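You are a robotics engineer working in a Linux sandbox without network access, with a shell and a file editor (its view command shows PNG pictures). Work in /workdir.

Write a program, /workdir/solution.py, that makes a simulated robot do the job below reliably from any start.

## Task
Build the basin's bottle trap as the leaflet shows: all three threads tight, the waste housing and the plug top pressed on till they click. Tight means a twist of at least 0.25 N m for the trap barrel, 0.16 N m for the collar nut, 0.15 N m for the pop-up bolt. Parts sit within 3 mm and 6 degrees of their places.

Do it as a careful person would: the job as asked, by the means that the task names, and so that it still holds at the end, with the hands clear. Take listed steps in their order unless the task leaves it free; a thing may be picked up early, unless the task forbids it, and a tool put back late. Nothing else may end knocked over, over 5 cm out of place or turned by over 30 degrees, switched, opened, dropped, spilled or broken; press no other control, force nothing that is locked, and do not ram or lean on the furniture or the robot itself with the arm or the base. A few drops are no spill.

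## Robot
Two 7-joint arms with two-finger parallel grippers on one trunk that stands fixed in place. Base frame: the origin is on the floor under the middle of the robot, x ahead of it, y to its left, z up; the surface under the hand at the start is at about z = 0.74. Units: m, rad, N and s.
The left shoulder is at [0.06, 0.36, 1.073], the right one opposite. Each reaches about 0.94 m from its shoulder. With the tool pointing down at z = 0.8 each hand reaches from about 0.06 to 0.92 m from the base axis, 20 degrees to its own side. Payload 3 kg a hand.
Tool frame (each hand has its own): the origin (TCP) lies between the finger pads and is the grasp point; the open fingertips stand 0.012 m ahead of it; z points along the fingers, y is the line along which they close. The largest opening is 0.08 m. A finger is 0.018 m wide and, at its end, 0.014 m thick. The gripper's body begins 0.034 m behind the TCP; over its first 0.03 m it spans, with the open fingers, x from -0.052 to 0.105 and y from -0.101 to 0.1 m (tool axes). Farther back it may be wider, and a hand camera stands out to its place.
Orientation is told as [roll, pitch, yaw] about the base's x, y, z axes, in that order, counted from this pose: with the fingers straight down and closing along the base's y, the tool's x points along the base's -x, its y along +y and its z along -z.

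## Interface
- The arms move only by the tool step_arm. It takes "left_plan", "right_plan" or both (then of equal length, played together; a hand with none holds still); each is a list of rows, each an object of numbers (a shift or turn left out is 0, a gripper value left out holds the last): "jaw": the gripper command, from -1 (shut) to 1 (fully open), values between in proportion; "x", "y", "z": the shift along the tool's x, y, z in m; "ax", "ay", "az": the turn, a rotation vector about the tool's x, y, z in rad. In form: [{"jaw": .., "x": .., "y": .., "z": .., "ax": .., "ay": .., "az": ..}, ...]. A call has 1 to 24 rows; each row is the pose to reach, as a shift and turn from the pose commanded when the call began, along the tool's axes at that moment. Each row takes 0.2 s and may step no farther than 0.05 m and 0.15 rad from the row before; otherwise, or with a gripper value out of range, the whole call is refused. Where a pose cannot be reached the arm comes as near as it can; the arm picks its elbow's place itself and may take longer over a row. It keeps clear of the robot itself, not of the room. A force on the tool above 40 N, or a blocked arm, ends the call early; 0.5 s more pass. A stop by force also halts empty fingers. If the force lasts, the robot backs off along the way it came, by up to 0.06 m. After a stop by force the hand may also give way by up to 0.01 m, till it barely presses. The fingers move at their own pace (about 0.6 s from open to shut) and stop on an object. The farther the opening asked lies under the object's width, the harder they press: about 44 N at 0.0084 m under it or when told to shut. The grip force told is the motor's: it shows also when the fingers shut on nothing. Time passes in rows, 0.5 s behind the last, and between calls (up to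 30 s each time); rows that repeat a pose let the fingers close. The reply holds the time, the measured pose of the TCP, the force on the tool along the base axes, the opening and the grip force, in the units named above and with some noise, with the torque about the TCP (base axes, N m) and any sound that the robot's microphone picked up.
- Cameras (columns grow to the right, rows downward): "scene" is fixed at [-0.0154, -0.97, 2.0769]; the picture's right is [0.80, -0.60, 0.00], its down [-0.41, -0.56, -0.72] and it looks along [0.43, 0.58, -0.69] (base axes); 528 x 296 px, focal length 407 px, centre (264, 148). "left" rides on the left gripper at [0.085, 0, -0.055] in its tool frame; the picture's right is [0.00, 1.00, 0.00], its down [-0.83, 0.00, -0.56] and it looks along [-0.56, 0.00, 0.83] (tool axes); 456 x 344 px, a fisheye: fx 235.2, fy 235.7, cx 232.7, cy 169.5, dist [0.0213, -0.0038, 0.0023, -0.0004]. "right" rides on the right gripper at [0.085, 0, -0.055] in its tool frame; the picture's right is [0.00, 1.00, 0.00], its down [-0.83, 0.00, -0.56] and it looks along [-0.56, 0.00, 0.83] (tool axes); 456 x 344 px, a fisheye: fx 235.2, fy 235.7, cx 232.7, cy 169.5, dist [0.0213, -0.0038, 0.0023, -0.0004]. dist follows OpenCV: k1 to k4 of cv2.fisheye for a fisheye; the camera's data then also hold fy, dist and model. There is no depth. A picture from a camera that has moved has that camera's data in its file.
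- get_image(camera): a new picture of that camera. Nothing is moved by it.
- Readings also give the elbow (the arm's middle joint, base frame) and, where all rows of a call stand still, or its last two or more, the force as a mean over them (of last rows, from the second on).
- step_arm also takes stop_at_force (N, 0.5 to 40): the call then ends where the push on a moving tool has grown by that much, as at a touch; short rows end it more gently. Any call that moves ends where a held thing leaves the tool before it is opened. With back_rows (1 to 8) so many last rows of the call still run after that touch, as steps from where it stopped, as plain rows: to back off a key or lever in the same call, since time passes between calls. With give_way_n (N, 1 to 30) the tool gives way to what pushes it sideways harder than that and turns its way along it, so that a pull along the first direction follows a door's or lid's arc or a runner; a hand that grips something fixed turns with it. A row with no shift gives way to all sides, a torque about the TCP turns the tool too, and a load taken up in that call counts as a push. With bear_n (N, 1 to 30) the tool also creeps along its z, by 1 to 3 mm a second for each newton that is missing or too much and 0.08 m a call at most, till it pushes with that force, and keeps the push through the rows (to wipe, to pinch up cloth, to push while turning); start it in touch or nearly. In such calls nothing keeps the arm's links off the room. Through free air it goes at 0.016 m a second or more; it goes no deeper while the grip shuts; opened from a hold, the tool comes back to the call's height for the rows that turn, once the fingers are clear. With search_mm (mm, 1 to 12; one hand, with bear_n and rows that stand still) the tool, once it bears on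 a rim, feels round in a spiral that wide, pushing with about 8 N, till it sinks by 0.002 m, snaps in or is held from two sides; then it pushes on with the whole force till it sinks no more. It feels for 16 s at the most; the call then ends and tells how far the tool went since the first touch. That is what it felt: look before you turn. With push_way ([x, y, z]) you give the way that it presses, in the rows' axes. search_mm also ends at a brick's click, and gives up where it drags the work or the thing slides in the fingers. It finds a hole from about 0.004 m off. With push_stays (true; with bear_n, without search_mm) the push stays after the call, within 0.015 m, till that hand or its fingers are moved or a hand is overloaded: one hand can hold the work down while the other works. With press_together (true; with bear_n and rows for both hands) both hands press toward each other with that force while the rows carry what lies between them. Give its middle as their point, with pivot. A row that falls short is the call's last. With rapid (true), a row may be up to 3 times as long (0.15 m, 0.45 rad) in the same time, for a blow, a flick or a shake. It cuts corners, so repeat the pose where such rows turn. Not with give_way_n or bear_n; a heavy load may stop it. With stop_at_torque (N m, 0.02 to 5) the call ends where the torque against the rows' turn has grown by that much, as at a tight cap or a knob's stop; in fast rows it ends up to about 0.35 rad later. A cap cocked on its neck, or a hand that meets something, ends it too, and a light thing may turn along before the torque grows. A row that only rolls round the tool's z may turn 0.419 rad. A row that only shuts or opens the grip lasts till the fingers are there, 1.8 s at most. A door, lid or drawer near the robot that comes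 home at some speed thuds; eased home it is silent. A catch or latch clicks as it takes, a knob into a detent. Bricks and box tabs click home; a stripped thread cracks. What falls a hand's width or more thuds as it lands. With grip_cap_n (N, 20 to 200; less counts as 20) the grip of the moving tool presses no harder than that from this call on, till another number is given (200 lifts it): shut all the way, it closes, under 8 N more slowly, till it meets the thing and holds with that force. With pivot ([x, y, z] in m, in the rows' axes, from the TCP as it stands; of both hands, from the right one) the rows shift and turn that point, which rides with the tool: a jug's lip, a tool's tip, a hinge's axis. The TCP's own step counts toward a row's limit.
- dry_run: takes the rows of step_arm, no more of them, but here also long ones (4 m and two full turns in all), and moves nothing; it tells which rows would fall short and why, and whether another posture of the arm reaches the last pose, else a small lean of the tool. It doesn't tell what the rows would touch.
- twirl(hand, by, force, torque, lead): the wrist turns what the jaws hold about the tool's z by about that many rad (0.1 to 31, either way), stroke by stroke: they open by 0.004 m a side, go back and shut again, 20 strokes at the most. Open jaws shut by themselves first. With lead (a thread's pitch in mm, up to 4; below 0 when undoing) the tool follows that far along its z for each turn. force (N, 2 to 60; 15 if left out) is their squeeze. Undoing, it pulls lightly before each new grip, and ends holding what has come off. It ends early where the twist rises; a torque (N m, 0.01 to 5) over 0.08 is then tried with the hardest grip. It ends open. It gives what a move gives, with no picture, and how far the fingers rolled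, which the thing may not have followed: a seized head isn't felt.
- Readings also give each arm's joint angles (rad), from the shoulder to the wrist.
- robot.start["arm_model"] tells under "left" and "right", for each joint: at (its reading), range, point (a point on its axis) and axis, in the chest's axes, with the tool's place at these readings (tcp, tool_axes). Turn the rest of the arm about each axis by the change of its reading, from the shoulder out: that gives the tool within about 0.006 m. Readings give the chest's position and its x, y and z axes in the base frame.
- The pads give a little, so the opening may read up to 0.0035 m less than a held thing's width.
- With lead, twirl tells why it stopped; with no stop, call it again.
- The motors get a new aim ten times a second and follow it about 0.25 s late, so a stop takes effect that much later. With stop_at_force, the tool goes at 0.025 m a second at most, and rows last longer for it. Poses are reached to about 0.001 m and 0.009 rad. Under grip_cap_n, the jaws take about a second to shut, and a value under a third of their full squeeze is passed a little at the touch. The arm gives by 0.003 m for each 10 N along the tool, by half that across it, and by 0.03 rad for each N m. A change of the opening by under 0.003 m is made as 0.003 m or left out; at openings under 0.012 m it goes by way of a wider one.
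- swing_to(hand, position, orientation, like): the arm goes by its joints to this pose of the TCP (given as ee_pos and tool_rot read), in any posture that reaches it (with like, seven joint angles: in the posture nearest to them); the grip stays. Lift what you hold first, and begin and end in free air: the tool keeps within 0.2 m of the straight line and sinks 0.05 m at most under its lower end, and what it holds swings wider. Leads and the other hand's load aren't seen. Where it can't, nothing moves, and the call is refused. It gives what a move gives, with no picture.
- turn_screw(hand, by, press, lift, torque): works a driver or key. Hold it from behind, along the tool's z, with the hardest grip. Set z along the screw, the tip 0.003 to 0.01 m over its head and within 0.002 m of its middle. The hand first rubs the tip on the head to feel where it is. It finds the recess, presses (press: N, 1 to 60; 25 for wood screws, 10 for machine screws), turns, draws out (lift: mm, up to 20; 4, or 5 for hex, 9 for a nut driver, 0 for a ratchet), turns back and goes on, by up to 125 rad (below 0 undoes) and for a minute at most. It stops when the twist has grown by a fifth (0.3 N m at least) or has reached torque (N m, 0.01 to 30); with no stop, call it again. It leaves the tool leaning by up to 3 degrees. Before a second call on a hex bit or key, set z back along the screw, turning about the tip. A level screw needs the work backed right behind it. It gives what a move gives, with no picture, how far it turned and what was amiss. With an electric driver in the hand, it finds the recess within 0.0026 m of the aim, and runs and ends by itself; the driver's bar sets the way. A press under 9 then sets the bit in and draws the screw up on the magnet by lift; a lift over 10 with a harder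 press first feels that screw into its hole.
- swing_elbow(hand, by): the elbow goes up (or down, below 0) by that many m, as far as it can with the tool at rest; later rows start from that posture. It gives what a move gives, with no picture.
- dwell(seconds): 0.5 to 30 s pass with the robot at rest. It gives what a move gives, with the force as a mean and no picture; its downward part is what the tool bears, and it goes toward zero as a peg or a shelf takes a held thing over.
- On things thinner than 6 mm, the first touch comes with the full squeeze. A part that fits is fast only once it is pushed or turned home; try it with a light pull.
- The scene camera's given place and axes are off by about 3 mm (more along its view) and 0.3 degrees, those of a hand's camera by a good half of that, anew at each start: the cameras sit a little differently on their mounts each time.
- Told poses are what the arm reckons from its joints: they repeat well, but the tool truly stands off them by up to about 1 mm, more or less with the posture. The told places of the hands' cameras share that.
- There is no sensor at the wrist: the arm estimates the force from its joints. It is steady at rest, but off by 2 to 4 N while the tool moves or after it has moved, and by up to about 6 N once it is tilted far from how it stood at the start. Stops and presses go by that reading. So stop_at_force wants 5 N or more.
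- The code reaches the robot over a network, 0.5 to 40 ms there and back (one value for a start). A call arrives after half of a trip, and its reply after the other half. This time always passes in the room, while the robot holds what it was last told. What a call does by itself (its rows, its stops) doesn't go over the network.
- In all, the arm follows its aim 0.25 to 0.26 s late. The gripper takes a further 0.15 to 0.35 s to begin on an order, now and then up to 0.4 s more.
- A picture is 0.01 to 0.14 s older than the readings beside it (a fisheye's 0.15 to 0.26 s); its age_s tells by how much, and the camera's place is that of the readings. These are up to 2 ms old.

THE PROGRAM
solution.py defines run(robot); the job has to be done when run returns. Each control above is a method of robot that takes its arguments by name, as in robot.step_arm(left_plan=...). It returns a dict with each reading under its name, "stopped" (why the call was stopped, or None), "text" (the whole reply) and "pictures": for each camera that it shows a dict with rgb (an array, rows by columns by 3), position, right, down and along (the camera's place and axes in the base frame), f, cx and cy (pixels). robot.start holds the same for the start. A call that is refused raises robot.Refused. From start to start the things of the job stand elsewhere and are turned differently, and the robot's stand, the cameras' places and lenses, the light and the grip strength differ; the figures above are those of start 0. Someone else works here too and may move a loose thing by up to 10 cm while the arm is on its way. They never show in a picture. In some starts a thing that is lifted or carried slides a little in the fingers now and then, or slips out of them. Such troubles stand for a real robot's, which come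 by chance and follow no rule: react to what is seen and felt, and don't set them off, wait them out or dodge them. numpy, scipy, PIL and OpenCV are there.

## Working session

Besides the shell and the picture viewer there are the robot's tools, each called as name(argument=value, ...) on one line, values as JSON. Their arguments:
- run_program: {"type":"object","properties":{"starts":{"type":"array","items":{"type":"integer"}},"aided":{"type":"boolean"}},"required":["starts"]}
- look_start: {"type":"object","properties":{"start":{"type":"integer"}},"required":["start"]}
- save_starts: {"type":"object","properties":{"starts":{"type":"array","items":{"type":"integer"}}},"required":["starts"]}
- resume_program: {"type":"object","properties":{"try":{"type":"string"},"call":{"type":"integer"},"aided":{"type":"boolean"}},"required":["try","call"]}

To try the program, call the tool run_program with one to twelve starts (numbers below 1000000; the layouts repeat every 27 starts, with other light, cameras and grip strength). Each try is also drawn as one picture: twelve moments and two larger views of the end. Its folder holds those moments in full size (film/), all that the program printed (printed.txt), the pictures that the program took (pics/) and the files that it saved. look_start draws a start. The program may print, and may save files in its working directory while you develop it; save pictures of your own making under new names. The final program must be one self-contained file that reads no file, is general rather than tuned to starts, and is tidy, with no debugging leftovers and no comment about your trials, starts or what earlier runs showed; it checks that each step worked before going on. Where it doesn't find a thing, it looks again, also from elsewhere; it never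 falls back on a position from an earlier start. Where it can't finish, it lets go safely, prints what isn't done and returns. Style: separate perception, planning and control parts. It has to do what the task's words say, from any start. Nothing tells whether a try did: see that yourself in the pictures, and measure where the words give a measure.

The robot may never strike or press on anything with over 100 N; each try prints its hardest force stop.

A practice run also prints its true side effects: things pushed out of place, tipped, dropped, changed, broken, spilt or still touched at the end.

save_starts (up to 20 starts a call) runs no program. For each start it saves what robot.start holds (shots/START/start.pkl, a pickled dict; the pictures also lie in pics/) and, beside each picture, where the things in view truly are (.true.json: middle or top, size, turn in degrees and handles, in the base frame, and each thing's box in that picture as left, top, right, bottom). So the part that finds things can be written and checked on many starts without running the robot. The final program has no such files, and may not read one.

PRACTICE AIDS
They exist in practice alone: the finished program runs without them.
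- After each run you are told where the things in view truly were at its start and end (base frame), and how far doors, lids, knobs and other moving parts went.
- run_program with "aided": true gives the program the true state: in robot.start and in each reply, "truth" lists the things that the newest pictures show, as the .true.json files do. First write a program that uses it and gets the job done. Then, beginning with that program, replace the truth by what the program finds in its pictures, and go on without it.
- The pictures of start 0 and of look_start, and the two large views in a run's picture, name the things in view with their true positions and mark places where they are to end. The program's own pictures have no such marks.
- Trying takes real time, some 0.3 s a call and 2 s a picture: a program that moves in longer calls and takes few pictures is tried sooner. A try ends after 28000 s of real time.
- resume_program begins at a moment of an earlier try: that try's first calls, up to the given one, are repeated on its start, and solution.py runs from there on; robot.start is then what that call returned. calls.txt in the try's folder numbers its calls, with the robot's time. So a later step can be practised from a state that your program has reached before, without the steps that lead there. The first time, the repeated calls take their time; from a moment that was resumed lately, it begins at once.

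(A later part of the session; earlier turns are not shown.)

```bash
cd /workdir; sed -n 300,382p src/60_job.py
```

```text
    def recover(self):
        """Frees the hands and finds the part that was being handled; after trouble at the trap, checks the trap."""
        world, name = self.world, self.handled
        places = [self.rig.pose(hand).t for hand, load in self.hands.loads.items() if load]
        place = world.middle(name) if name in world.things else places[0] if places else None
        self.free_hands()
        if name in self.fastened:
            self.check_fastened(name)
        elif name:
            world.built = [built for built in world.built if built != name]
            if self.handled:
                self.scout.relocate(name, place)
            if place is not None and world.is_at_trap(Pose(place)) and not world.is_at_trap(world.things[name]):
                self.check_last_step()
        self.handled = None

    def check_last_step(self):
        """Takes the last step back if its part no longer sits right."""
        name = self.done[-1] if self.done else None
        if name in self.fastened:
            self.check_fastened(name)
        elif name and not self.scout.sees_on_trap(name):
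            self.world.built.remove(self.done.pop())
            self.handled = name
            self.scout.relocate(name, self.world.board.t)

    def check_fastened(self, name, views=()):
        """Checks a part that is fast on the trap; if it stands off its place, the whole trap may lean."""
        if not self.scout.sees_on_trap(name, views):
            self.straighten(name)
            self.check_on_trap(name)
        self.handled = None

    def clear_ahead(self):
        """Moves away the parts that the growing trap would put out of the hands' reach."""
        world = self.world
        for name in world.loose():
            if list(STEPS).index(name) > list(STEPS).index("barrel") and world.aside(name) < 0.14:
                in_outlet_sweep = world.top(name) > BOARD_Z + 0.06 and world.aside(name) < 0.1
                if in_outlet_sweep or self.planner.will_be_blocked(world, name):
                    try:
                        self.attempt(partial(self.move_aside, name), f"moving the {name} aside", 4)
                    except Setback as setback:
                        print(f"Left for later: {setback}")
                        self.recover()

    def install(self, name):
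        world = self.world
        if name not in world.built:
            if name not in world.things:
                self.scout.relocate(name, None)
            for stray in world.loose():
                if stray != name and world.is_at_trap(world.things[stray]):
                    self.move_aside(stray)
            if not (world.is_put_on(name) or world.is_at_trap(world.things[name]) and self.scout.sees_on_trap(name)):
                self.bring(name)
            world.built.append(name)
        if name in THREADS:
            self.run_down(name)
            self.tighten(name)
        elif name in CLICKS:
            self.click_home(name)
        elif name in RINGS:
            self.seat_ring(name)

    # Carrying

    def with_room(self, plan, point, spare=()):
        """The plan for the world as it is; if there is none, a loose part near the point is first moved aside."""
        world, result = self.world, plan(self.world)
        neighbours = [name for name in world.loose() if name not in spare]
        for name in sorted(neighbours, key=lambda name: np.linalg.norm(world.middle(name) - point))[:3]:
            if result is None and plan(world.changed(**{name: None})) is not None:
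                self.move_aside(name, spare)
                result = plan(world)
        if result is None:
            raise Setback("no hand has room there")
        return result

    def bring(self, name):
        """Takes a part to the trap, by way of a free spot if no grasp serves both where it is and there."""
        for _ in range(3):
            self.handled = name
```

```bash
cd /workdir; cat src/50_control.py
```

```text
# ======================================================================
# Control
# ======================================================================

ROWS, ROW_SHIFT, ROW_TURN, ROW_ROLL = 24, 0.04, 0.13, 0.4
TWIST_STEP, TWIST_MARGIN, GIVE = 0.14, 1.3, 0.03
TOUCH, FIRM_SQUEEZE, RING_SQUEEZE = 7.0, 200, 20
PARKED = {"left": Pose([0.52, 0.45, 1.0], DOWN), "right": Pose([0.52, -0.45, 1.0], DOWN)}


class Setback(Exception):
    """A move or a check went wrong; the step starts anew from what is then seen."""


def rows_through(poses):
    """Each pose as a shift and a turn; a turn grows past half a circle where the poses go on that way."""
    rows, last = [], np.zeros(3)
    for pose in poses:
        vector = turn_of(pose.R)
        last = min(vector, vector - 2 * np.pi * unit(vector), key=lambda choice: np.linalg.norm(choice - last))
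        rows.append(np.r_[pose.t, last])
    return np.array(rows)


def plan_of(rows):
    return [dict(zip(("x", "y", "z", "ax", "ay", "az"), map(float, row))) for row in rows]


def paced(path, step):
    """Poses one row apart along a path, gathering speed at its start and losing it toward its end."""
    gaps = np.array([a.gap(b) for a, b in pairwise(path)])
    marks = np.r_[0, np.cumsum((gaps / (step, ROW_TURN)).max(axis=1) + 1e-9)]
    speeds = np.zeros(0)
    while speeds.sum() < marks[-1]:
        k = np.arange(len(speeds) + 1)
        speeds = np.minimum(np.minimum(0.4 * (k + 1), 0.15 * (k[::-1] + 1) ** 1.4 + 0.0015 / step), 1)
    places = np.interp(np.cumsum(speeds) / speeds.sum() * marks[-1], marks, np.arange(len(path)))
    firsts = np.minimum(places.astype(int), len(path) - 2)
    return [path[i].toward(path[i + 1], place - i) for i, place in zip(firsts, places)]


class Rig:
    """The robot's controls and readings, in terms of poses."""

    def __init__(self, robot):
        self.robot, self.readings, self.clicks = robot, dict(robot.start), 0
        self.mounts = {hand: Pose() for hand in HANDS}

    def call(self, control, **arguments):
        try:
            reply = getattr(self.robot, control)(**arguments)
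        except self.robot.Refused as refusal:
            raise Setback(f"{control} was refused: {refusal}") from refusal
        self.readings.update(reply)
        self.clicks += "heard" in reply["text"] and any(word in reply["text"] for word in ("snap", "click"))
        return reply

    def pose(self, hand):
        R = Rotation.from_euler("xyz", self.readings[f"{hand}_tool_rot"]).as_matrix() @ DOWN
        return Pose(self.readings[f"{hand}_ee_pos"], R)

    def width(self, hand):
        return self.readings[f"{hand}_width"]

    def force(self, hand):
        return np.array(self.readings[f"{hand}_contact_force"])

    def strains(self, hand, axis):
        """Three measures of the twist with which a hand turns a thing clockwise against the other hand.

        They are the torque on the one, the moment on the other about the thing's axis, and how far that one gives.
        """
        side = other(hand)
        torques = {each: self.readings[f"{each}_wrist_torque"][2] for each in HANDS}
        moment = torques[side] + np.cross(self.pose(side).t - axis, self.force(side))[2]
        return np.array([torques[hand], -moment, -azimuth(self.pose(side).axis) / GIVE])

    def look(self, hand):
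        time.sleep(0.3)
        picture = self.call("get_image", camera=hand)["pictures"][hand]
        return View(picture, hand, self.pose(hand), self.width(hand), self.mounts)

    def step(self, hand, rows, stop_at_force=None):
        """Plays rows from the pose last commanded. Returns whether the touch that was asked for ended them."""
        guard = {"stop_at_force": stop_at_force} if stop_at_force else {}
        stopped = self.call("step_arm", **{f"{hand}_plan": plan_of(rows)}, **guard)["stopped"]
        if stopped and not (stop_at_force and "as was asked" in stopped):
            raise Setback(stopped)
        return bool(stopped)

    def follow(self, hand, poses, stop_at_force=None):
        """Takes the tool through poses one row apart. Returns whether a touch ended the way."""
        while poses:
            back = self.pose(hand).inverse()
            rows = rows_through([back @ pose for pose in poses[:ROWS]])
            leaps = np.linalg.norm(np.diff(rows[:, 3:], axis=0), axis=1) > 0.148
            count = leaps.argmax() + 1 if leaps.any() else len(rows)
            if self.step(hand, rows[:count], stop_at_force):
                return True
            distance, angle = self.pose(hand).gap(poses[count - 1])
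            if distance > 0.007 or angle > 0.05:
                raise Setback(f"the {hand} arm fell short of its aim")
            poses = poses[count:]
        return False

    def move(self, hand, goal, step=ROW_SHIFT / 2, stop_at_force=None):
        return self.follow(hand, paced([self.pose(hand), goal], step), stop_at_force)

    def trim(self, hand, goal):
        """Corrects what a move has left over, as long as that helps."""
        before = np.inf
        for _ in range(3):
            error = max(np.array(self.pose(hand).gap(goal)) / (0.0005, 0.007))
            if error < 1 or error > 0.8 * before:
                return
            self.move(hand, goal)
            before = error

    def feel(self, hand, goal, step=0.004, force=TOUCH):
        """Moves slowly toward the goal till something stops the hand twice. Returns how far short it stands."""
        short = np.inf
        for _ in range(5):
            touched = self.move(hand, goal, step, force)
            before, short = short, self.pose(hand).gap(goal)[0]
            if not touched or short > before - 0.001:
                break
        return short

    def reaches(self, hand, poses):
        """Whether the arm can follow these poses from where it stands."""
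        back = self.pose(hand).inverse()
        picks = np.unique(np.linspace(0, len(poses) - 1, ROWS).round().astype(int))
        rows = rows_through([back @ poses[i] for i in picks])
        return "fall short" not in self.call("dry_run", **{f"{hand}_plan": plan_of(rows)})["text"]

    def push(self, hand, depth):
        """Lowers the hand's aim, whatever holds the hand back."""
        down = -self.pose(hand).R[2]
        self.step(hand, [np.r_[down * depth * share, 0, 0, 0] for share in (0.5, 1, 1)])

    def swivel(self, hand, angle, sink=0.0):
        """Turns the hand's aim clockwise about the vertical through its pads, and lowers it on the way."""
        down = -self.pose(hand).R[2]
        axis, stride = (Z, ROW_ROLL) if down[2] > 0.9995 else (down, ROW_TURN)
        calls = int(abs(angle) / stride / (ROWS - 3)) + 1
        count = int(abs(angle) / stride / calls + 0.7) + 1
        shares = np.cumsum([0.5] + [1] * (count - 1) + [0.5]) / count / calls
        rows = [np.r_[axis * sink * s + PAD_CENTRE * (Z - turn(axis * angle * s) @ Z), axis * angle * s] for s in shares]
        for _ in range(calls):
            self.step(hand, rows)

    def set_jaws(self, hand, opening, squeeze=None):
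        cap = {"grip_cap_n": squeeze} if squeeze else {}
        self.call("step_arm", **{f"{hand}_plan": [{"jaw": float(np.clip(opening / 0.04 - 1, -1, 1))}]}, **cap)

    def grip(self, hand, width, squeeze=FIRM_SQUEEZE):
        """Shuts the fingers and checks that they hold something of this width."""
        for _ in range(2):
            self.set_jaws(hand, 0.0, squeeze)
            if self.width(hand) < width + 0.002:
                break
        if not self.holds(hand, width):
            raise Setback(f"the {hand} hand has shut to {self.width(hand):.4f} m, not to {width:.4f} m")

    def holds(self, hand, width):
        return max(width - 0.0045, 0.0018) < self.width(hand) < width + 0.003

    def swing(self, hand, goal, joints):
        angles = Rotation.from_matrix(goal.R @ DOWN).as_euler("xyz")
        self.call("swing_to", hand=hand, position=goal.t.tolist(), orientation=angles.tolist(), like=joints.tolist())


# What a hand has taken: the part, how the hand holds it now, and how it rested before.
Load = namedtuple("Load", "name grasp rested")
# Places round the aim at which a part is tried when it lands on a rim.
TRIALS = [np.zeros(3)] + [radius * heading(k * np.pi / 3 + twist)
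                          for radius, twist in ((0.0013, 0), (0.0026, np.pi / 6)) for k in (0, 3, 1, 4, 2, 5)]


class Hands:
    """Moves of the hands among the things: travelling, taking, putting, pressing and turning."""

    def __init__(self, rig, planner, world):
        self.rig, self.planner, self.world = rig, planner, world
        self.loads, self.at_work = dict.fromkeys(HANDS), dict.fromkeys(HANDS, True)

    @contextmanager
    def trying(self, hand, tool):
        """Has later plans shun this pose of the hand if what is done there ends in a setback."""
        try:
            yield
        except Setback:
            self.planner.shunned.append((hand, tool))
            raise

    def travel(self, hand, goal, opening=None, near=(), alone=True):
        """Takes a hand through the air to a pose; unless told otherwise, the other hand first leaves the board."""
        rig, load = self.rig, self.loads[hand]
        if alone and self.at_work[other(hand)] and not self._leave(other(hand)):
            self.park_both()
        if opening is not None and abs(rig.width(hand) - opening) > 0.002:
            rig.set_jaws(hand, opening)
        with self.trying(hand, goal):
            while not self._take_route(hand, goal, near):
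                if not self.at_work[hand]:
                    raise Setback(f"the {hand} hand has no free way")
                self.park(hand)
        if load and not rig.holds(hand, load.grasp.width):
            raise Setback(f"the {load.name} is no longer held")

    def _take_route(self, hand, goal, near):
        rig, load, world = self.rig, self.loads[hand], self.world
        skin = load.grasp.tool.local(SHAPES[load.name].skin[::3]) if load else None
        beside = (rig.pose(other(hand)), rig.width(other(hand)))
        routes = self.planner.routes(world, hand, rig.pose(hand), goal, rig.width(hand), skin, near, beside)
        for legs in islice(routes, 10):
            starts = [rig.pose(hand)] + [leg[-1] for leg in legs]
            poses = [pose for start, leg in zip(starts, legs) for pose in paced([start, *leg], ROW_SHIFT)]
            if rig.reaches(hand, poses):
                self.at_work[hand] = True
                rig.follow(hand, poses)
                return True
        return False

    def park(self, hand):
        if not self._leave(hand):
            raise Setback(f"the {hand} hand has no free way off the board")

    def park_both(self):
        """Takes both hands off the board; one may have to wait for the other."""
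        for hand in [hand for hand in HANDS if not self._leave(hand)]:
            self.park(hand)

    def _leave(self, hand):
        """Takes a hand off the board and brings its arm back to an easy posture. Returns whether it had a way."""
        rig, goal = self.rig, PARKED[hand]
        if not self._take_route(hand, goal, ()):
            pose = rig.pose(hand)
            inward = 0.06 * unit((self.planner.arms[hand].shoulder - pose.t) * (1, 1, 0))
            ways = [pose.shifted(shift).at_height(max(pose.t[2], z))
                    for z in (1.08, 1.03) for shift in (2 * inward, inward, 0 * Z)]
            if not any(self._take_route(hand, way, ()) for way in ways):
                return False
        easy = self.planner.arms[hand].solve([goal])[2][0]
        if np.abs(rig.readings[f"{hand}_joint angles"] - easy).max() > 0.25:
            rig.swing(hand, goal, easy)
        self.at_work[hand] = False
        return True

    def close_in(self, hand, tool, grasp, squeeze=FIRM_SQUEEZE):
        """Brings the open fingers from a hover round a part, and shuts them."""
        with self.trying(hand, tool):
            self.rig.move(hand, tool.backed(0.035), 0.01)
            self.feel_in(hand, tool.backed(0.035), tool)
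            self.rig.grip(hand, grasp.width, squeeze)

    def feel_in(self, hand, start, tool):
        """Takes the open fingers from a start straight to where they are round a part."""
        self.rig.trim(hand, start)
        if self.rig.feel(hand, tool) > 0.003:
            raise Setback("something is in the fingers' way")
        self.rig.trim(hand, tool)

    def take(self, hand, name, grasp):
        """Grips a part from a hover over it and lifts it a little."""
        tool = self.world.things[name] @ grasp.tool
        self.close_in(hand, tool, grasp, RING_SQUEEZE if name in RINGS else FIRM_SQUEEZE)
        self.loads[hand] = Load(name, grasp, self.world.things.pop(name))
        self.rig.move(hand, tool.shifted(0.03 * Z), 0.01)

    def hold_as(self, hand, held):
        """Notes the pose that a hand's load has in its tool frame."""
        load = self.loads[hand]
        self.loads[hand] = load._replace(grasp=load.grasp._replace(tool=held.inverse()))

    def let_go(self, hand, opening, back=HOVER):
        """Opens the fingers and draws them back along themselves."""
        self.rig.set_jaws(hand, opening)
        self.loads[hand] = None
        self.rig.move(hand, self.rig.pose(hand).backed(back), 0.012)

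    def lower(self, hand, tool, entry, slack):
        """Lowers what a hand holds to where the tool has this pose; entry is how far above that it may meet a rim.

        Where it stops more than the slack too high, it is raised and tried a little aside.
        If it comes nearly down at best, it is left there for the cameras to judge.
        """
        stops = []
        for offset in TRIALS:
            stops.append(self.sink(hand, tool.shifted(offset), entry + 0.003, OVERSHOOT))
            if stops[-1] < slack:
                return
        if min(stops) > 0.0045:
            raise Setback("the part does not go down to its place")
        self.sink(hand, tool.shifted(TRIALS[np.argmin(stops)]), entry + 0.003, OVERSHOOT)

    def sink(self, hand, tool, above, below):
        """Feels down from above a pose to below it. Returns how far over the pose the hand is stopped."""
        rig, start = self.rig, tool.shifted(above * Z)
        if rig.pose(hand).t[2] < start.t[2] - 0.001:
            rig.move(hand, rig.pose(hand).at_height(start.t[2]), 0.01)
        if rig.feel(hand, start) > 0.003:
            raise Setback("something is in the part's way")
        rig.trim(hand, start)
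        rig.feel(hand, tool.shifted(-below * Z), 0.003)
        return rig.pose(hand).t[2] - tool.t[2]

    def hook_over(self, hand, tool, ring):
        """Lowers a ring that is held by its wall over a rim: the far side first, which is then drawn against the rim.

        Returns whether the arm reaches that.
        """
        rig, inward = self.rig, unit((ring.t - tool.t) * (1, 1, 0))
        dipped = tool.turned(0.14 * np.cross(Z, inward), tool.at_height(ring.t[2]).t).shifted(0.0045 * Z)
        beyond, drawn = dipped.shifted(0.002 * inward), -0.0007 * inward
        if not rig.reaches(hand, [beyond.shifted(0.01 * Z), beyond]):
            return False
        self.sink(hand, beyond, 0.01, 0.0)
        for goal in (dipped, tool.shifted(0.001 * Z), tool.shifted(-OVERSHOOT * Z)):
            rig.feel(hand, goal.shifted(drawn), 0.002)
        return True

    def pass_over(self, giver, part, grasp):
        """Holds a load out in this pose, takes it with the other hand and draws the first one back."""
        rig, taker, (name, given, _) = self.rig, other(giver), self.loads[giver]
        self.travel(giver, part @ given.tool)
        rig.trim(giver, part @ given.tool)
        tool = part @ grasp.tool
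        self.travel(taker, tool.backed(SIDE_HOVER), grasp.opening, alone=False)
        try:
            self.close_in(taker, tool, grasp)
        except Setback:
            self.let_go(taker, grasp.opening, SIDE_HOVER)
            raise
        self.loads[taker] = Load(name, grasp, Pose())
        self.let_go(giver, release_opening(given), SIDE_HOVER)

    def press(self, hand, tool, force, till_click=False):
        """Presses with the fingertips on what lies at the tool's pose. Returns whether it clicked."""
        rig, clicks, pushed = self.rig, self.rig.clicks, 0.0
        rig.move(hand, tool.shifted(0.008 * Z), 0.01)
        rig.trim(hand, tool.shifted(0.008 * Z))
        unloaded = rig.force(hand)[2]
        rig.feel(hand, tool.shifted(-0.012 * Z), 0.003)
        try:
            while rig.force(hand)[2] - unloaded < force and pushed < 0.04 and not (till_click and rig.clicks > clicks):
                rig.push(hand, 0.0025)
                pushed += 0.0025
        finally:
            rig.push(hand, -pushed - 0.002)
            rig.move(hand, tool.shifted(HOVER * Z), 0.012)
        return rig.clicks > clicks

    def stroke_start(self, name, sweep):
        return Pose(self.world.things[name].t) @ sweep.first

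    def come_round(self, name, sweep):
        """Brings the open fingers from a hover down round a part, ready for a stroke."""
        tool = self.stroke_start(name, sweep)
        with self.trying(sweep.hand, tool):
            self.feel_in(sweep.hand, tool.shifted(HOVER * Z), tool)

    def rise_from(self, name, hand):
        """Opens the fingers round a part on the trap and lifts them off."""
        self.rig.set_jaws(hand, HOLDS[name][0] + 0.012)
        self.rig.move(hand, self.rig.pose(hand).shifted(HOVER * Z), 0.012)

    def swing_back(self, name, sweep, angle):
        """Opens the fingers after a stroke and turns them back to its start."""
        self.rig.set_jaws(sweep.hand, HOLDS[name][0] + 0.012)
        self.rig.swivel(sweep.hand, -angle, -0.001)
        self.rig.trim(sweep.hand, self.stroke_start(name, sweep))

    def wind(self, name, sweep, angle):
        """Turns a threaded part clockwise, stroke by stroke, and leans on it so that the thread bites."""
        rig, hand, thread, lean = self.rig, sweep.hand, THREADS[name], 0.006
        strokes = int(np.ceil(angle / sweep.angle))
        for stroke in range(strokes):
            if stroke:
                self.swing_back(name, sweep, angle / strokes)
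            lead = np.clip(self.world.proud(name), 0, thread.pitch * angle / strokes / (2 * np.pi))
            rig.grip(hand, HOLDS[name][0], 30)
            rig.push(hand, lean)
            height = rig.pose(hand).t[2]
            rig.swivel(hand, angle / strokes, lead)
            sunk = np.clip(height - rig.pose(hand).t[2] + 0.0003, 0, lead)
            rig.push(hand, sunk - lead - lean)
            self.world.things[name] = self.world.things[name].shifted(-sunk * Z)

    def twist(self, name, sweep):
        """Twists a part against the other hand till the twist has thrice been high. Returns how high it was.

        The squeeze is so light that the fingers slip before the thread is overloaded; it grows if they slip too soon.
        """
        rig, hand, thread, axis = self.rig, sweep.hand, THREADS[name], self.world.things[name].t
        steps, squeeze = max(int(min(sweep.angle, 1.8) / TWIST_STEP), 1), thread.squeeze
        rig.call("dwell", seconds=0.5)
        unloaded, twists, level = rig.strains(hand, axis), [0.0, 0.0], 0.0
        for stroke in range(int(12 / (steps * TWIST_STEP)) + 1):
            if stroke:
                self.swing_back(name, sweep, steps * TWIST_STEP)
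            rig.grip(hand, HOLDS[name][0], squeeze)
            for _ in range(steps):
                rig.swivel(hand, TWIST_STEP)
                twists.append(np.median(rig.strains(hand, axis) - unloaded))
                level = sorted(twists[-8:])[-3]
                if level > TWIST_MARGIN * thread.twist:
                    return level
            if level > 0.7 * thread.twist:
                squeeze = min(1.25 * squeeze, FIRM_SQUEEZE)
        return level
```

```bash
cd /workdir; cat src/20_shapes.py; sed -n 1,150p src/40_planning.py
```

```text
# ======================================================================
# The things of the job
# ======================================================================

OUTLET_HEIGHT = 0.037
SHAPES = {
    "board": Slab(),
    "peg": Shape("wood", Lathe([(0, 0, 0), (12.5, 0, .5), (12.5, 21, .5), (0, 21, 0)])),
    "socket": Shape("wood", Lathe([(4.5, 0, 0), (13, 0, .5), (13, 20, .5), (4.5, 20, 1)])),
    "holder": Shape("wood", Lathe([(29, 0, 0), (45, 0, .5), (45, 19.7, .3), (43, 22, .3), (29, 22, .5)])),
    "holder with base": Shape("wood", Lathe([
        (0, 0, 0), (45, 0, .5), (45, 19.7, .3), (43, 22, .3), (28, 22, .3), (28, 42, .2), (25.1, 42, 0), (25.1, 55, 0),
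        (24.3, 56, .5), (22.5, 56, 1), (22.5, 4, .3), (0, 4, 0)])),
    "base": Shape("white", Lathe([
        (0, 0, 0), (28.1, 0, 0), (28, 42, .2), (25.1, 42, 0), (25.1, 55, 0), (24.3, 56, .5),
        (22.5, 56, 1), (22.5, 4, .3), (0, 4, 0)])),
    "sieve": Shape("green", Lathe([
        (0, 0, 0), (20.2, 0, 0), (20.2, 21, 0), (21, 21, 0), (21, 24.5, 1), (18.2, 24.5, 1), (18.2, 3, 0), (4, 3, 0),
        (4, 57, 0), (3, 58, .3), (0, 58, 0)])),
    "stem": Shape("green", Lathe([(0, 36, 0), (4, 36, 0), (4, 57, 0), (3, 58, .3), (0, 58, 0)])),
    "seal": Shape("blue", Lathe([(25.4, .6, 0), (28.9, 0, 0), (29, 4.8, .3), (25.3, 4.8, .3)])),
    "barrel": Shape("white", Lathe([
        (26.2, 0, 1), (28.5, 0, .5), (29.1, .6, 0), (29, 12.3, 0), (27.4, 12.6, .2), (27.4, 55.2, .2), (24.3, 58, .2),
        (20.2, 58, .3), (20.2, 71.2, 0), (19.3, 72, .5), (17.9, 72, 1), (17.9, 54, .3), (24, 54, 0), (24, 14, 0),
        (26, 14, 0)]), Lathe([
            (13, 23, 0), (15.8, 23, 0), (15.8, 54, .1), (16.9, 54, .2), (16.9, 63, 0), (15.9, 64, .5), (13, 64, 1)],
            Pose(OUTLET_HEIGHT * Z, axes_from(X, Y)))),
    "tube": Shape("neutral", Lathe([(13, 0, 1), (15, 0, .3), (16, 1, 0), (16, 97, 0), (15, 98, .3), (13, 98, 1)])),
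    "washer": Shape("red", Lathe([(16.6, .1, 0), (19.6, .1, 0), (19.6, 6.8, .3), (16.6, 6.8, .3)])),
    "nut": Shape("white", Lathe([
        (21, 0, 1), (25, 0, .5), (24.9, 20.1, 0), (24.1, 21, .5), (16.3, 21, 1), (16.3, 20.5, 0), (21, 18, 0)])),
    "housing": Shape("white", Lathe([
        (16.5, 0, 1), (20, 0, .5), (20, 14, 0), (25, 14, 0), (28.1, 18.2, 0), (28.1, 37.3, .5), (27.6, 37.8, 0),
        (22.6, 37.8, .3), (22.6, 42, .5), (20.6, 42, 1), (20.6, 18, 0), (16.5, 18, 0)])),
    "gasket": Shape("black", Lathe([(23.6, .7, 0), (28.9, .3, 0), (28.9, 6, .2), (23.4, 6, .2)])),
    "flange": Shape("neutral", Lathe([
        (5.5, 0, 0), (19, 0, .3), (19, 15.8, 0), (29.5, 15.8, 0), (29.5, 16.2, .3), (27, 19, .5), (17.9, 19, 1),
        (16.5, 2.8, .2), (5.1, 2.8, 1)])),
    "bolt": Shape("brass", Lathe([
        (0, 0, 0), (2.7, 0, .3), (3.8, 1.5, 0), (3.8, 12, 0), (10, 12, .3), (10.8, 13, .3), (10.8, 47.5, .3),
        (10, 48.5, .3), (3.7, 48.5, 0), (3.7, 59, 0), (2.9, 60, .3), (0, 60, 0)])),
    "plug": Shape("neutral", Lathe([
        (0, 0, 0), (12, 0, 0), (12, 11, 0), (25, 13, 0), (29, 16.6, 0), (29, 17, .3), (22, 18.8, 0), (12, 20.4, 0),
        (0, 21, 0)])),
}

# Places on the board, from the holder in its middle.
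FIXTURES = {"holder": (0, 0, 0), "peg": (0.06, 0.32, 0), "socket": (-0.07, -0.315, 0)}
RAILS = ((-0.068, 0.135), (-0.068, -0.225))
DISC = (0.06, -0.14)
RAILS_HALF, RAILS_Z = np.array([0.036, 0.02]), BOARD_Z + 0.009

# How a thing may rest, the likeliest first: the tilt of its axis in degrees.
RESTS = {
    "base": (0, 90), "seal": (0,), "sieve": (0, 90), "washer": (0,), "gasket": (0,), "bolt": (90,),
    "barrel": (90, 105, 0), "housing": (0, 90, 180), "nut": (0, 180, 90), "flange": (0, 180, 56), "tube": (0, 90),
    "plug": (0, 180, 38),
}

# The leaflet's steps. Heights are those of the part's foot over the board: where it ends, where it comes
# to rest when it is only put on, and where it may first meet a rim. It is aimed at the axis of its taker,
# and has gone in if the hand stops no more than the slack too high.
Step = namedtuple("Step", "seat rest entry taker slack")
STEPS = {
    "base": Step(0.0, 0.0, 0.022, "holder", 0.005),
    "sieve": Step(0.004, 0.004, 0.056, "base", 0.001),
    "seal": Step(0.042, 0.042, 0.056, "base", np.inf),
    "barrel": Step(0.047, 0.053, 0.056, "base", 0.0018),
    "tube": Step(0.062, 0.062, 0.119, "barrel", 0.003),
    "washer": Step(0.119, 0.119, 0.160, "tube", np.inf),
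    "nut": Step(0.109, 0.115, 0.160, "tube", 0.0025),
    "housing": Step(0.144, 0.145, 0.160, "tube", 0.003),
    "gasket": Step(0.182, 0.182, 0.186, "housing", np.inf),
    "flange": Step(0.174, 0.174, 0.186, "housing", 0.0),
    "bolt": Step(0.163, 0.170, 0.177, "flange", 0.0026),
    "plug": Step(0.212, 0.213, 0.223, "bolt", 0.003),
}
# With these parts the fingertips have to stay over a rim, at this height; let go, the part slides down the rest.
FINGER_STOPS = {"sieve": 0.0615, "seal": 0.056, "washer": 0.160, "gasket": 0.186, "flange": 0.1935}

# Threads: the pitch, the twist asked for, the squeeze under which the fingers slip at about twice that,
# and the part that the other hand holds against it.
Thread = namedtuple("Thread", "pitch twist squeeze counter")
THREADS = {
    "barrel": Thread(0.002, 0.25, 29, "base"),
    "nut": Thread(0.002, 0.16, 24, "barrel"),
    "bolt": Thread(0.00125, 0.15, 42, "housing"),
}
RINGS = ("seal", "washer", "gasket")
CLICKS = ("housing", "plug")

# Where the fingers take a part: its width there and the height of their lowest corner over its foot.
HOLDS = {
    "base": (0.056, 0.028), "sieve": (0.008, 0.048), "seal": (0.0036, 0.002), "barrel": (0.040, 0.0605),
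    "tube": (0.032, 0.074), "washer": (0.0048, 0.0025), "nut": (0.050, 0.0105), "housing": (0.056, 0.018),
    "gasket": (0.0059, 0.0022), "flange": (0.059, 0.0095), "bolt": (0.022, 0.0325), "plug": (0.058, 0.0045),
}
HOLDS_UPSIDE_DOWN = {"nut": (0.05, 0.004), "housing": (0.056, 0.005), "flange": (0.038, 0.005), "plug": (0.024, 0.0105)}
# The opening with which the fingertips press a part home.
PRESS_OPENINGS = {"seal": 0.0525, "washer": 0.0345, "gasket": 0.048, "housing": 0.032, "plug": 0.0}


def squared(name, pose):
    """The same pose with a round part's x axis turned to point up, so that the fingers can close level."""
    if SHAPES[name].round and 0.03 < pose.tilt < np.pi - 0.03:
        return Pose(pose.t, axes_from(pose.axis, Z))
    return pose


def end_for_end(name, pose):
    return pose.turned(np.pi * pose.R[:, 0], pose(SHAPES[name].middle))


def is_upside_down(name, pose):
    return name in HOLDS_UPSIDE_DOWN and pose.tilt > 2.4


class World:
    """Where the board and the parts are, as last seen, and which parts are built in."""

    def __init__(self):
        self.board, self.things, self.built = None, {}, []

    def changed(self, **things):
        """A copy in which these things lie elsewhere or, with None, are left out."""
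        world = copy.copy(self)
        world.things = {name: pose for name, pose in {**self.things, **things}.items() if pose is not None}
        return world

    def set_board(self, board):
        self.board = board
        self.things.update({name: Pose(board(np.array(place, float))) for name, place in FIXTURES.items()})

    def floor(self, points, margin=0.0):
        """The height of what lies under the points: the table, the board or the rails on it."""
        if self.board is None:
            return np.full(points.shape[:-1], BOARD_Z)
        p = self.board.local(points)
        height = np.full(points.shape[:-1], TABLE_Z)
        for (x, y), half, top in [((0, 0), BOARD_HALF, BOARD_Z), *((at, RAILS_HALF, RAILS_Z) for at in RAILS)]:
            height[(np.abs(p[..., 0] - x) < half[0] + margin) & (np.abs(p[..., 1] - y) < half[1] + margin)] = top
        return height

    def at_easel(self, points):
        """Whether points lie behind the board where the leaflet stands, whose drawings look like the parts."""
        if self.board is None:
            return np.zeros(points.shape[:-1], bool)
        x, y, _ = np.moveaxis(self.board.local(points), -1, 0)
        return (x > 0.138) & (y > -0.37) & (y < 0.16)

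    def lay(self, name, pose):
        """Notes a loose part's pose, raised out of its floor if it was seen a little too low."""
        skin = pose(SHAPES[name].skin)
        lift = np.clip((self.floor(skin, -0.003) - skin[:, 2]).max(), 0, 0.005)
        self.things[name] = squared(name, pose.shifted(lift * Z))

    def others(self, *names):
        return [(name, pose) for name, pose in self.things.items() if name not in names]

    def middle(self, name):
        return self.things[name](SHAPES[name].middle)

    def top(self, name):
        return self.things[name](SHAPES[name].skin)[:, 2].max()

    def stands_plainly(self, name):
        """Whether a part stands upright and well within the board."""
        pose = self.things[name]
        return pose.tilt < 0.1 and (BOARD_HALF - np.abs(self.board.local(pose.t)[:2])).min() > 0.01

    def trap_top(self):
        return max(self.top(name) for name in ("holder", *self.built))

    def loose(self):
        return [name for name in STEPS if name in self.things and name not in self.built]

    def with_trap(self, change):
        """A copy in which the change of pose is made to all the parts that are built in."""
        return self.changed(**{name: change(self.things[name]) for name in self.built})

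    def change_trap(self, change):
        self.things.update(self.with_trap(change).things)

    def before(self, name):
        """A copy in which all the steps before this part's are done."""
        world = self.changed()
        world.built = list(STEPS)[:list(STEPS).index(name)]
        for earlier in world.built:
            if earlier not in self.built:
                world.things[earlier] = world.place_for(earlier, STEPS[earlier].seat)
        return world

    def place_for(self, name, height):
        """The upright pose at this height over the board on the axis of the part that takes this one."""
        taker = STEPS[name].taker
        return Pose(self.things[taker](SHAPES[taker].height * Z)).at_height(BOARD_Z + height)

    def is_at_trap(self, pose):
        return np.linalg.norm((pose.t - self.board.t)[:2]) < 0.03

    def aside(self, name):
        """How far a part's middle is from the trap's axis."""
        return np.linalg.norm((self.middle(name) - self.board.t)[:2])

    def proud(self, name):
        """How far a part stands over its seat."""
        return self.things[name].t[2] - BOARD_Z - STEPS[name].seat

    def is_put_on(self, name):
        """Whether a part sits on the trap, straight and as deep as it goes without being pressed or turned."""
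        step, pose = STEPS[name], self.things[name]
        off = np.linalg.norm((pose.t - self.place_for(name, 0).t)[:2])
        if name in RINGS:
            straight, highest = off < 0.004 and pose.tilt < 0.3, max(step.entry - 0.002, step.rest + 0.004)
        else:
            straight, highest = off < 0.003 and pose.tilt < 0.12, step.rest + 0.0035
        return straight and step.seat - 0.004 < pose.t[2] - BOARD_Z < highest


# ======================================================================
# Planning
# ======================================================================

DOWN = np.diag([-1.0, 1.0, -1.0])
HOVER, SIDE_HOVER, OVER_TRAP, OVERSHOOT = 0.05, 0.075, 0.022, 0.004
# The wrist lies so far behind the TCP, and can be at most so far from the shoulder.
WRIST, ARM_LENGTH = 0.207, 0.815
CAMERA = Pose([0.085, 0, -0.055], axes_from([-0.56, 0, 0.83], Y))
BODY_BOXES = [(-0.019, 0.019, -0.101, 0.101, -0.06, -0.034), (-0.03, 0.03, -0.101, 0.101, -0.1, -0.06),
              (-0.052, -0.028, -0.016, 0.016, -0.075, -0.04), (0.03, 0.08, -0.01, 0.01, -0.095, -0.068),
              (0.078, 0.105, -0.013, 0.013, -0.08, -0.048)]
FINGER_BOXES = [(-0.009, 0.009, 0.0, 0.014, -0.007, 0.012), (-0.009, 0.009, 0.001, 0.02, -0.02, -0.007),
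                (-0.009, 0.009, 0.003, 0.028, -0.034, -0.02)]

# How a hand holds a part: the tool's pose in the part's frame, the width held and the opening on the way in.
Grasp = namedtuple("Grasp", "tool width opening cost")
Carry = namedtuple("Carry", "cost hand grasp targets")
# A clockwise sweep of a hand round an upright part; first is the tool's pose at its start, from the part's foot.
Sweep = namedtuple("Sweep", "cost hand first angle")
# How one hand holds the trap, lifted so far, while the other twists a part on it.
Counter = namedtuple("Counter", "cost hand grasp lift sweep")


def box_skin(boxes, spacing):
    points = []
    for box in boxes:
        ticks = [np.linspace(a, b, int(np.ceil((b - a) / spacing)) + 1) for a, b in np.reshape(box, (3, 2))]
        grid = np.stack(np.meshgrid(*ticks, indexing="ij"), axis=-1)
        outer = np.ones(grid.shape[:3], bool)
        outer[1:-1, 1:-1, 1:-1] = False
        points.append(grid[outer])
    return np.concatenate(points)


BODY_SKIN, FINGER_SKIN = box_skin(BODY_BOXES, 0.011), box_skin(FINGER_BOXES, 0.005)


def hand_probes(opening, load=None):
    """Balls that cover a hand, its wrist and its load: their centres in the tool frame and their radii."""
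    finger = FINGER_SKIN + opening / 2 * Y
    wrist = np.outer(np.arange(-0.125, -0.25, -0.025), Z)
    groups = [(finger, 0.001), (finger * (1, -1, 1), 0.001), (BODY_SKIN, 0.004), (wrist, 0.05)]
    groups += [] if load is None else [(load, 0.0)]
    return np.concatenate([g for g, _ in groups]), np.concatenate([np.full(len(g), radius) for g, radius in groups])


def hand_distance(points, tool, opening):
    """The distance of points from a hand."""
    p = tool.local(points)
    p[..., 1] = np.abs(p[..., 1])
    fingers = np.array(FINGER_BOXES) + opening / 2 * np.array([0, 0, 1, 1, 0, 0])
    nearest = np.hypot(np.maximum(np.hypot(p[..., 0], p[..., 1]) - 0.05, 0), np.maximum(p[..., 2] + 0.1, 0))
    for box in np.r_[BODY_BOXES, fingers]:
        nearest = np.minimum(nearest, np.linalg.norm(p - np.clip(p, box[::2], box[1::2]), axis=-1))
    return nearest


def pointing(spin, pitch=0.0):
    """Tool axes with the fingers down and the camera toward the spin's heading, then pitched toward the camera."""
    return turn((spin + np.pi) * Z) @ DOWN @ turn(pitch * Y)


def lean_and_spin(R):
    """Tool axes as the lean of the fingers from straight down, a rotation vector, and the spin before it."""
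    lean = unit(np.cross(-Z, R[:, 2])) * between(-Z, R[:, 2])
    return lean, azimuth(turn(-lean) @ R[:, 0])


def blend(a, b, share, laps=0):
    """A tool pose on the way from a to b; the spin takes the short way and so many whole laps more."""
    (lean_a, spin_a), (lean_b, spin_b) = lean_and_spin(a.R), lean_and_spin(b.R)
    spin = spin_a + share * (wrap(spin_b - spin_a) + 2 * np.pi * laps)
    return Pose(a.t + share * (b.t - a.t), turn(lean_a + share * (lean_b - lean_a)) @ pointing(spin))


def leg_between(a, b, laps=0):
    """Tool poses close together from just after a up to b; none if the two are the same."""
    angle = sum(blend(a, b, s, laps).gap(blend(a, b, s + 0.125, laps))[1] for s in np.arange(0, 1, 0.125))
    count = int(np.ceil(max(a.gap(b)[0] / 0.015, angle / 0.12) - 0.02))
    return [blend(a, b, (i + 1) / count, laps) for i in range(count)]


def within_reach(tool, shoulder):
    """The tool's pose, with its wrist leaning toward the shoulder as far as the arm needs."""
    arm = tool.backed(WRIST).t - shoulder
    return tool.turned(max(np.linalg.norm(arm) + 0.025 - ARM_LENGTH, 0) / WRIST * unit(np.cross(arm, Z)), tool.t)


def detours(start, goal, shoulder):
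    """Yields the corners of ways between two tool poses, the more direct ones first.

    A way may draw a leaning hand back, rise, and bend toward the shoulder.
    """
    yield [start, goal]
    higher = max(start.t[2], goal.t[2])
    leaning = [pose.axis[2] > -0.75 for pose in (start, goal)]
    levels = np.arange(higher, max(higher, 1.02) + 0.09, 0.02)
    for pull, back, level in product((0.0, 0.07, 0.16), (0.0, 0.05, 0.1) if any(leaning) else (0.0,), levels):
        halves = []
        for end, leans in zip((start, goal), leaning):
            drawn = end.backed(back * leans)
            raised = drawn.at_height(max(level, drawn.t[2]))
            pulled = raised.shifted(pull * unit((shoulder - raised.t) * (1, 1, 0)))
            halves.append([end, drawn, within_reach(raised, shoulder), within_reach(pulled, shoulder)])
        yield halves[0] + halves[1][::-1]


class Kinematics:
    """An arm's joints, from the model that the robot tells."""

    def __init__(self, model, chest):
        self.home = np.array(model["at"])
        self.low, self.high = np.array(model["range"]).T
        self.points, self.axes = chest(np.array(model["point"])), unit(np.array(model["axis"]) @ chest.R.T)
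        self.tool = chest @ Pose(model["tcp"], Rotation.from_matrix(np.array(model["tool_axes"]).T).as_matrix())
        self.shoulder = self.points[0]

    def chain(self, joints):
        """For rows of joint angles: the tool's place and axes, and each joint's place and axis."""
        R, t = np.tile(np.eye(3), (len(joints), 1, 1)), np.zeros((len(joints), 3))
        places, axes = [], []
        for point, axis, angle in zip(self.points, self.axes, (joints - self.home).T):
            places.append(R @ point + t), axes.append(R @ axis)
            R = R @ Rotation.from_rotvec(np.outer(angle, axis)).as_matrix()
            t = places[-1] - R @ point
        return R @ self.tool.t + t, R @ self.tool.R, np.stack(places, axis=1), np.stack(axes, axis=1)

    def solve(self, tools):
        """For tool poses: the strain on the arm (infinite if out of reach), its joints' places and its angles."""
        goal_t, goal_R = np.array([p.t for p in tools]), np.array([p.R for p in tools])
        joints = np.tile(self.home, (len(tools), 1))
        spins = np.array([lean_and_spin(R)[1] for R in goal_R]) - lean_and_spin(self.tool.R)[1]
        joints[:, 6] += wrap(spins) * np.sign(self.axes[6, 2])
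        low, high = np.r_[self.low[:3], 0.55, self.low[4:6], -99], np.r_[self.high[:6], 99]
        for _ in range(36):
            t, R, places, axes = self.chain(joints)
            error = np.c_[goal_t - t, 0.3 * Rotation.from_matrix(goal_R @ R.transpose(0, 2, 1)).as_rotvec()]
            J = np.concatenate([np.cross(axes, t[:, None] - places), 0.3 * axes], axis=2)
            step = (J @ np.linalg.solve(J.transpose(0, 2, 1) @ J + 2e-4 * np.eye(6), error[..., None]))[..., 0]
            joints = np.clip(joints + step / np.maximum(np.abs(step).max(axis=1, keepdims=True) / 0.25, 1), low, high)
        middle = (self.low[6] + self.high[6]) / 2
        joints[:, 6] = middle + wrap(joints[:, 6] - middle)
        room = np.minimum(joints - self.low, self.high - joints)
        room[:, 3] = np.minimum(room[:, 3], joints[:, 3] - 0.6)
        strain = (np.maximum(1 - room / 0.5, 0) ** 2).sum(axis=1) * 4 + 0.3 * joints[:, 2] ** 2
        strain[(np.linalg.norm(error, axis=1) > 0.001) | (room.min(axis=1) < 0.1)] = np.inf
        return strain, places, joints
```

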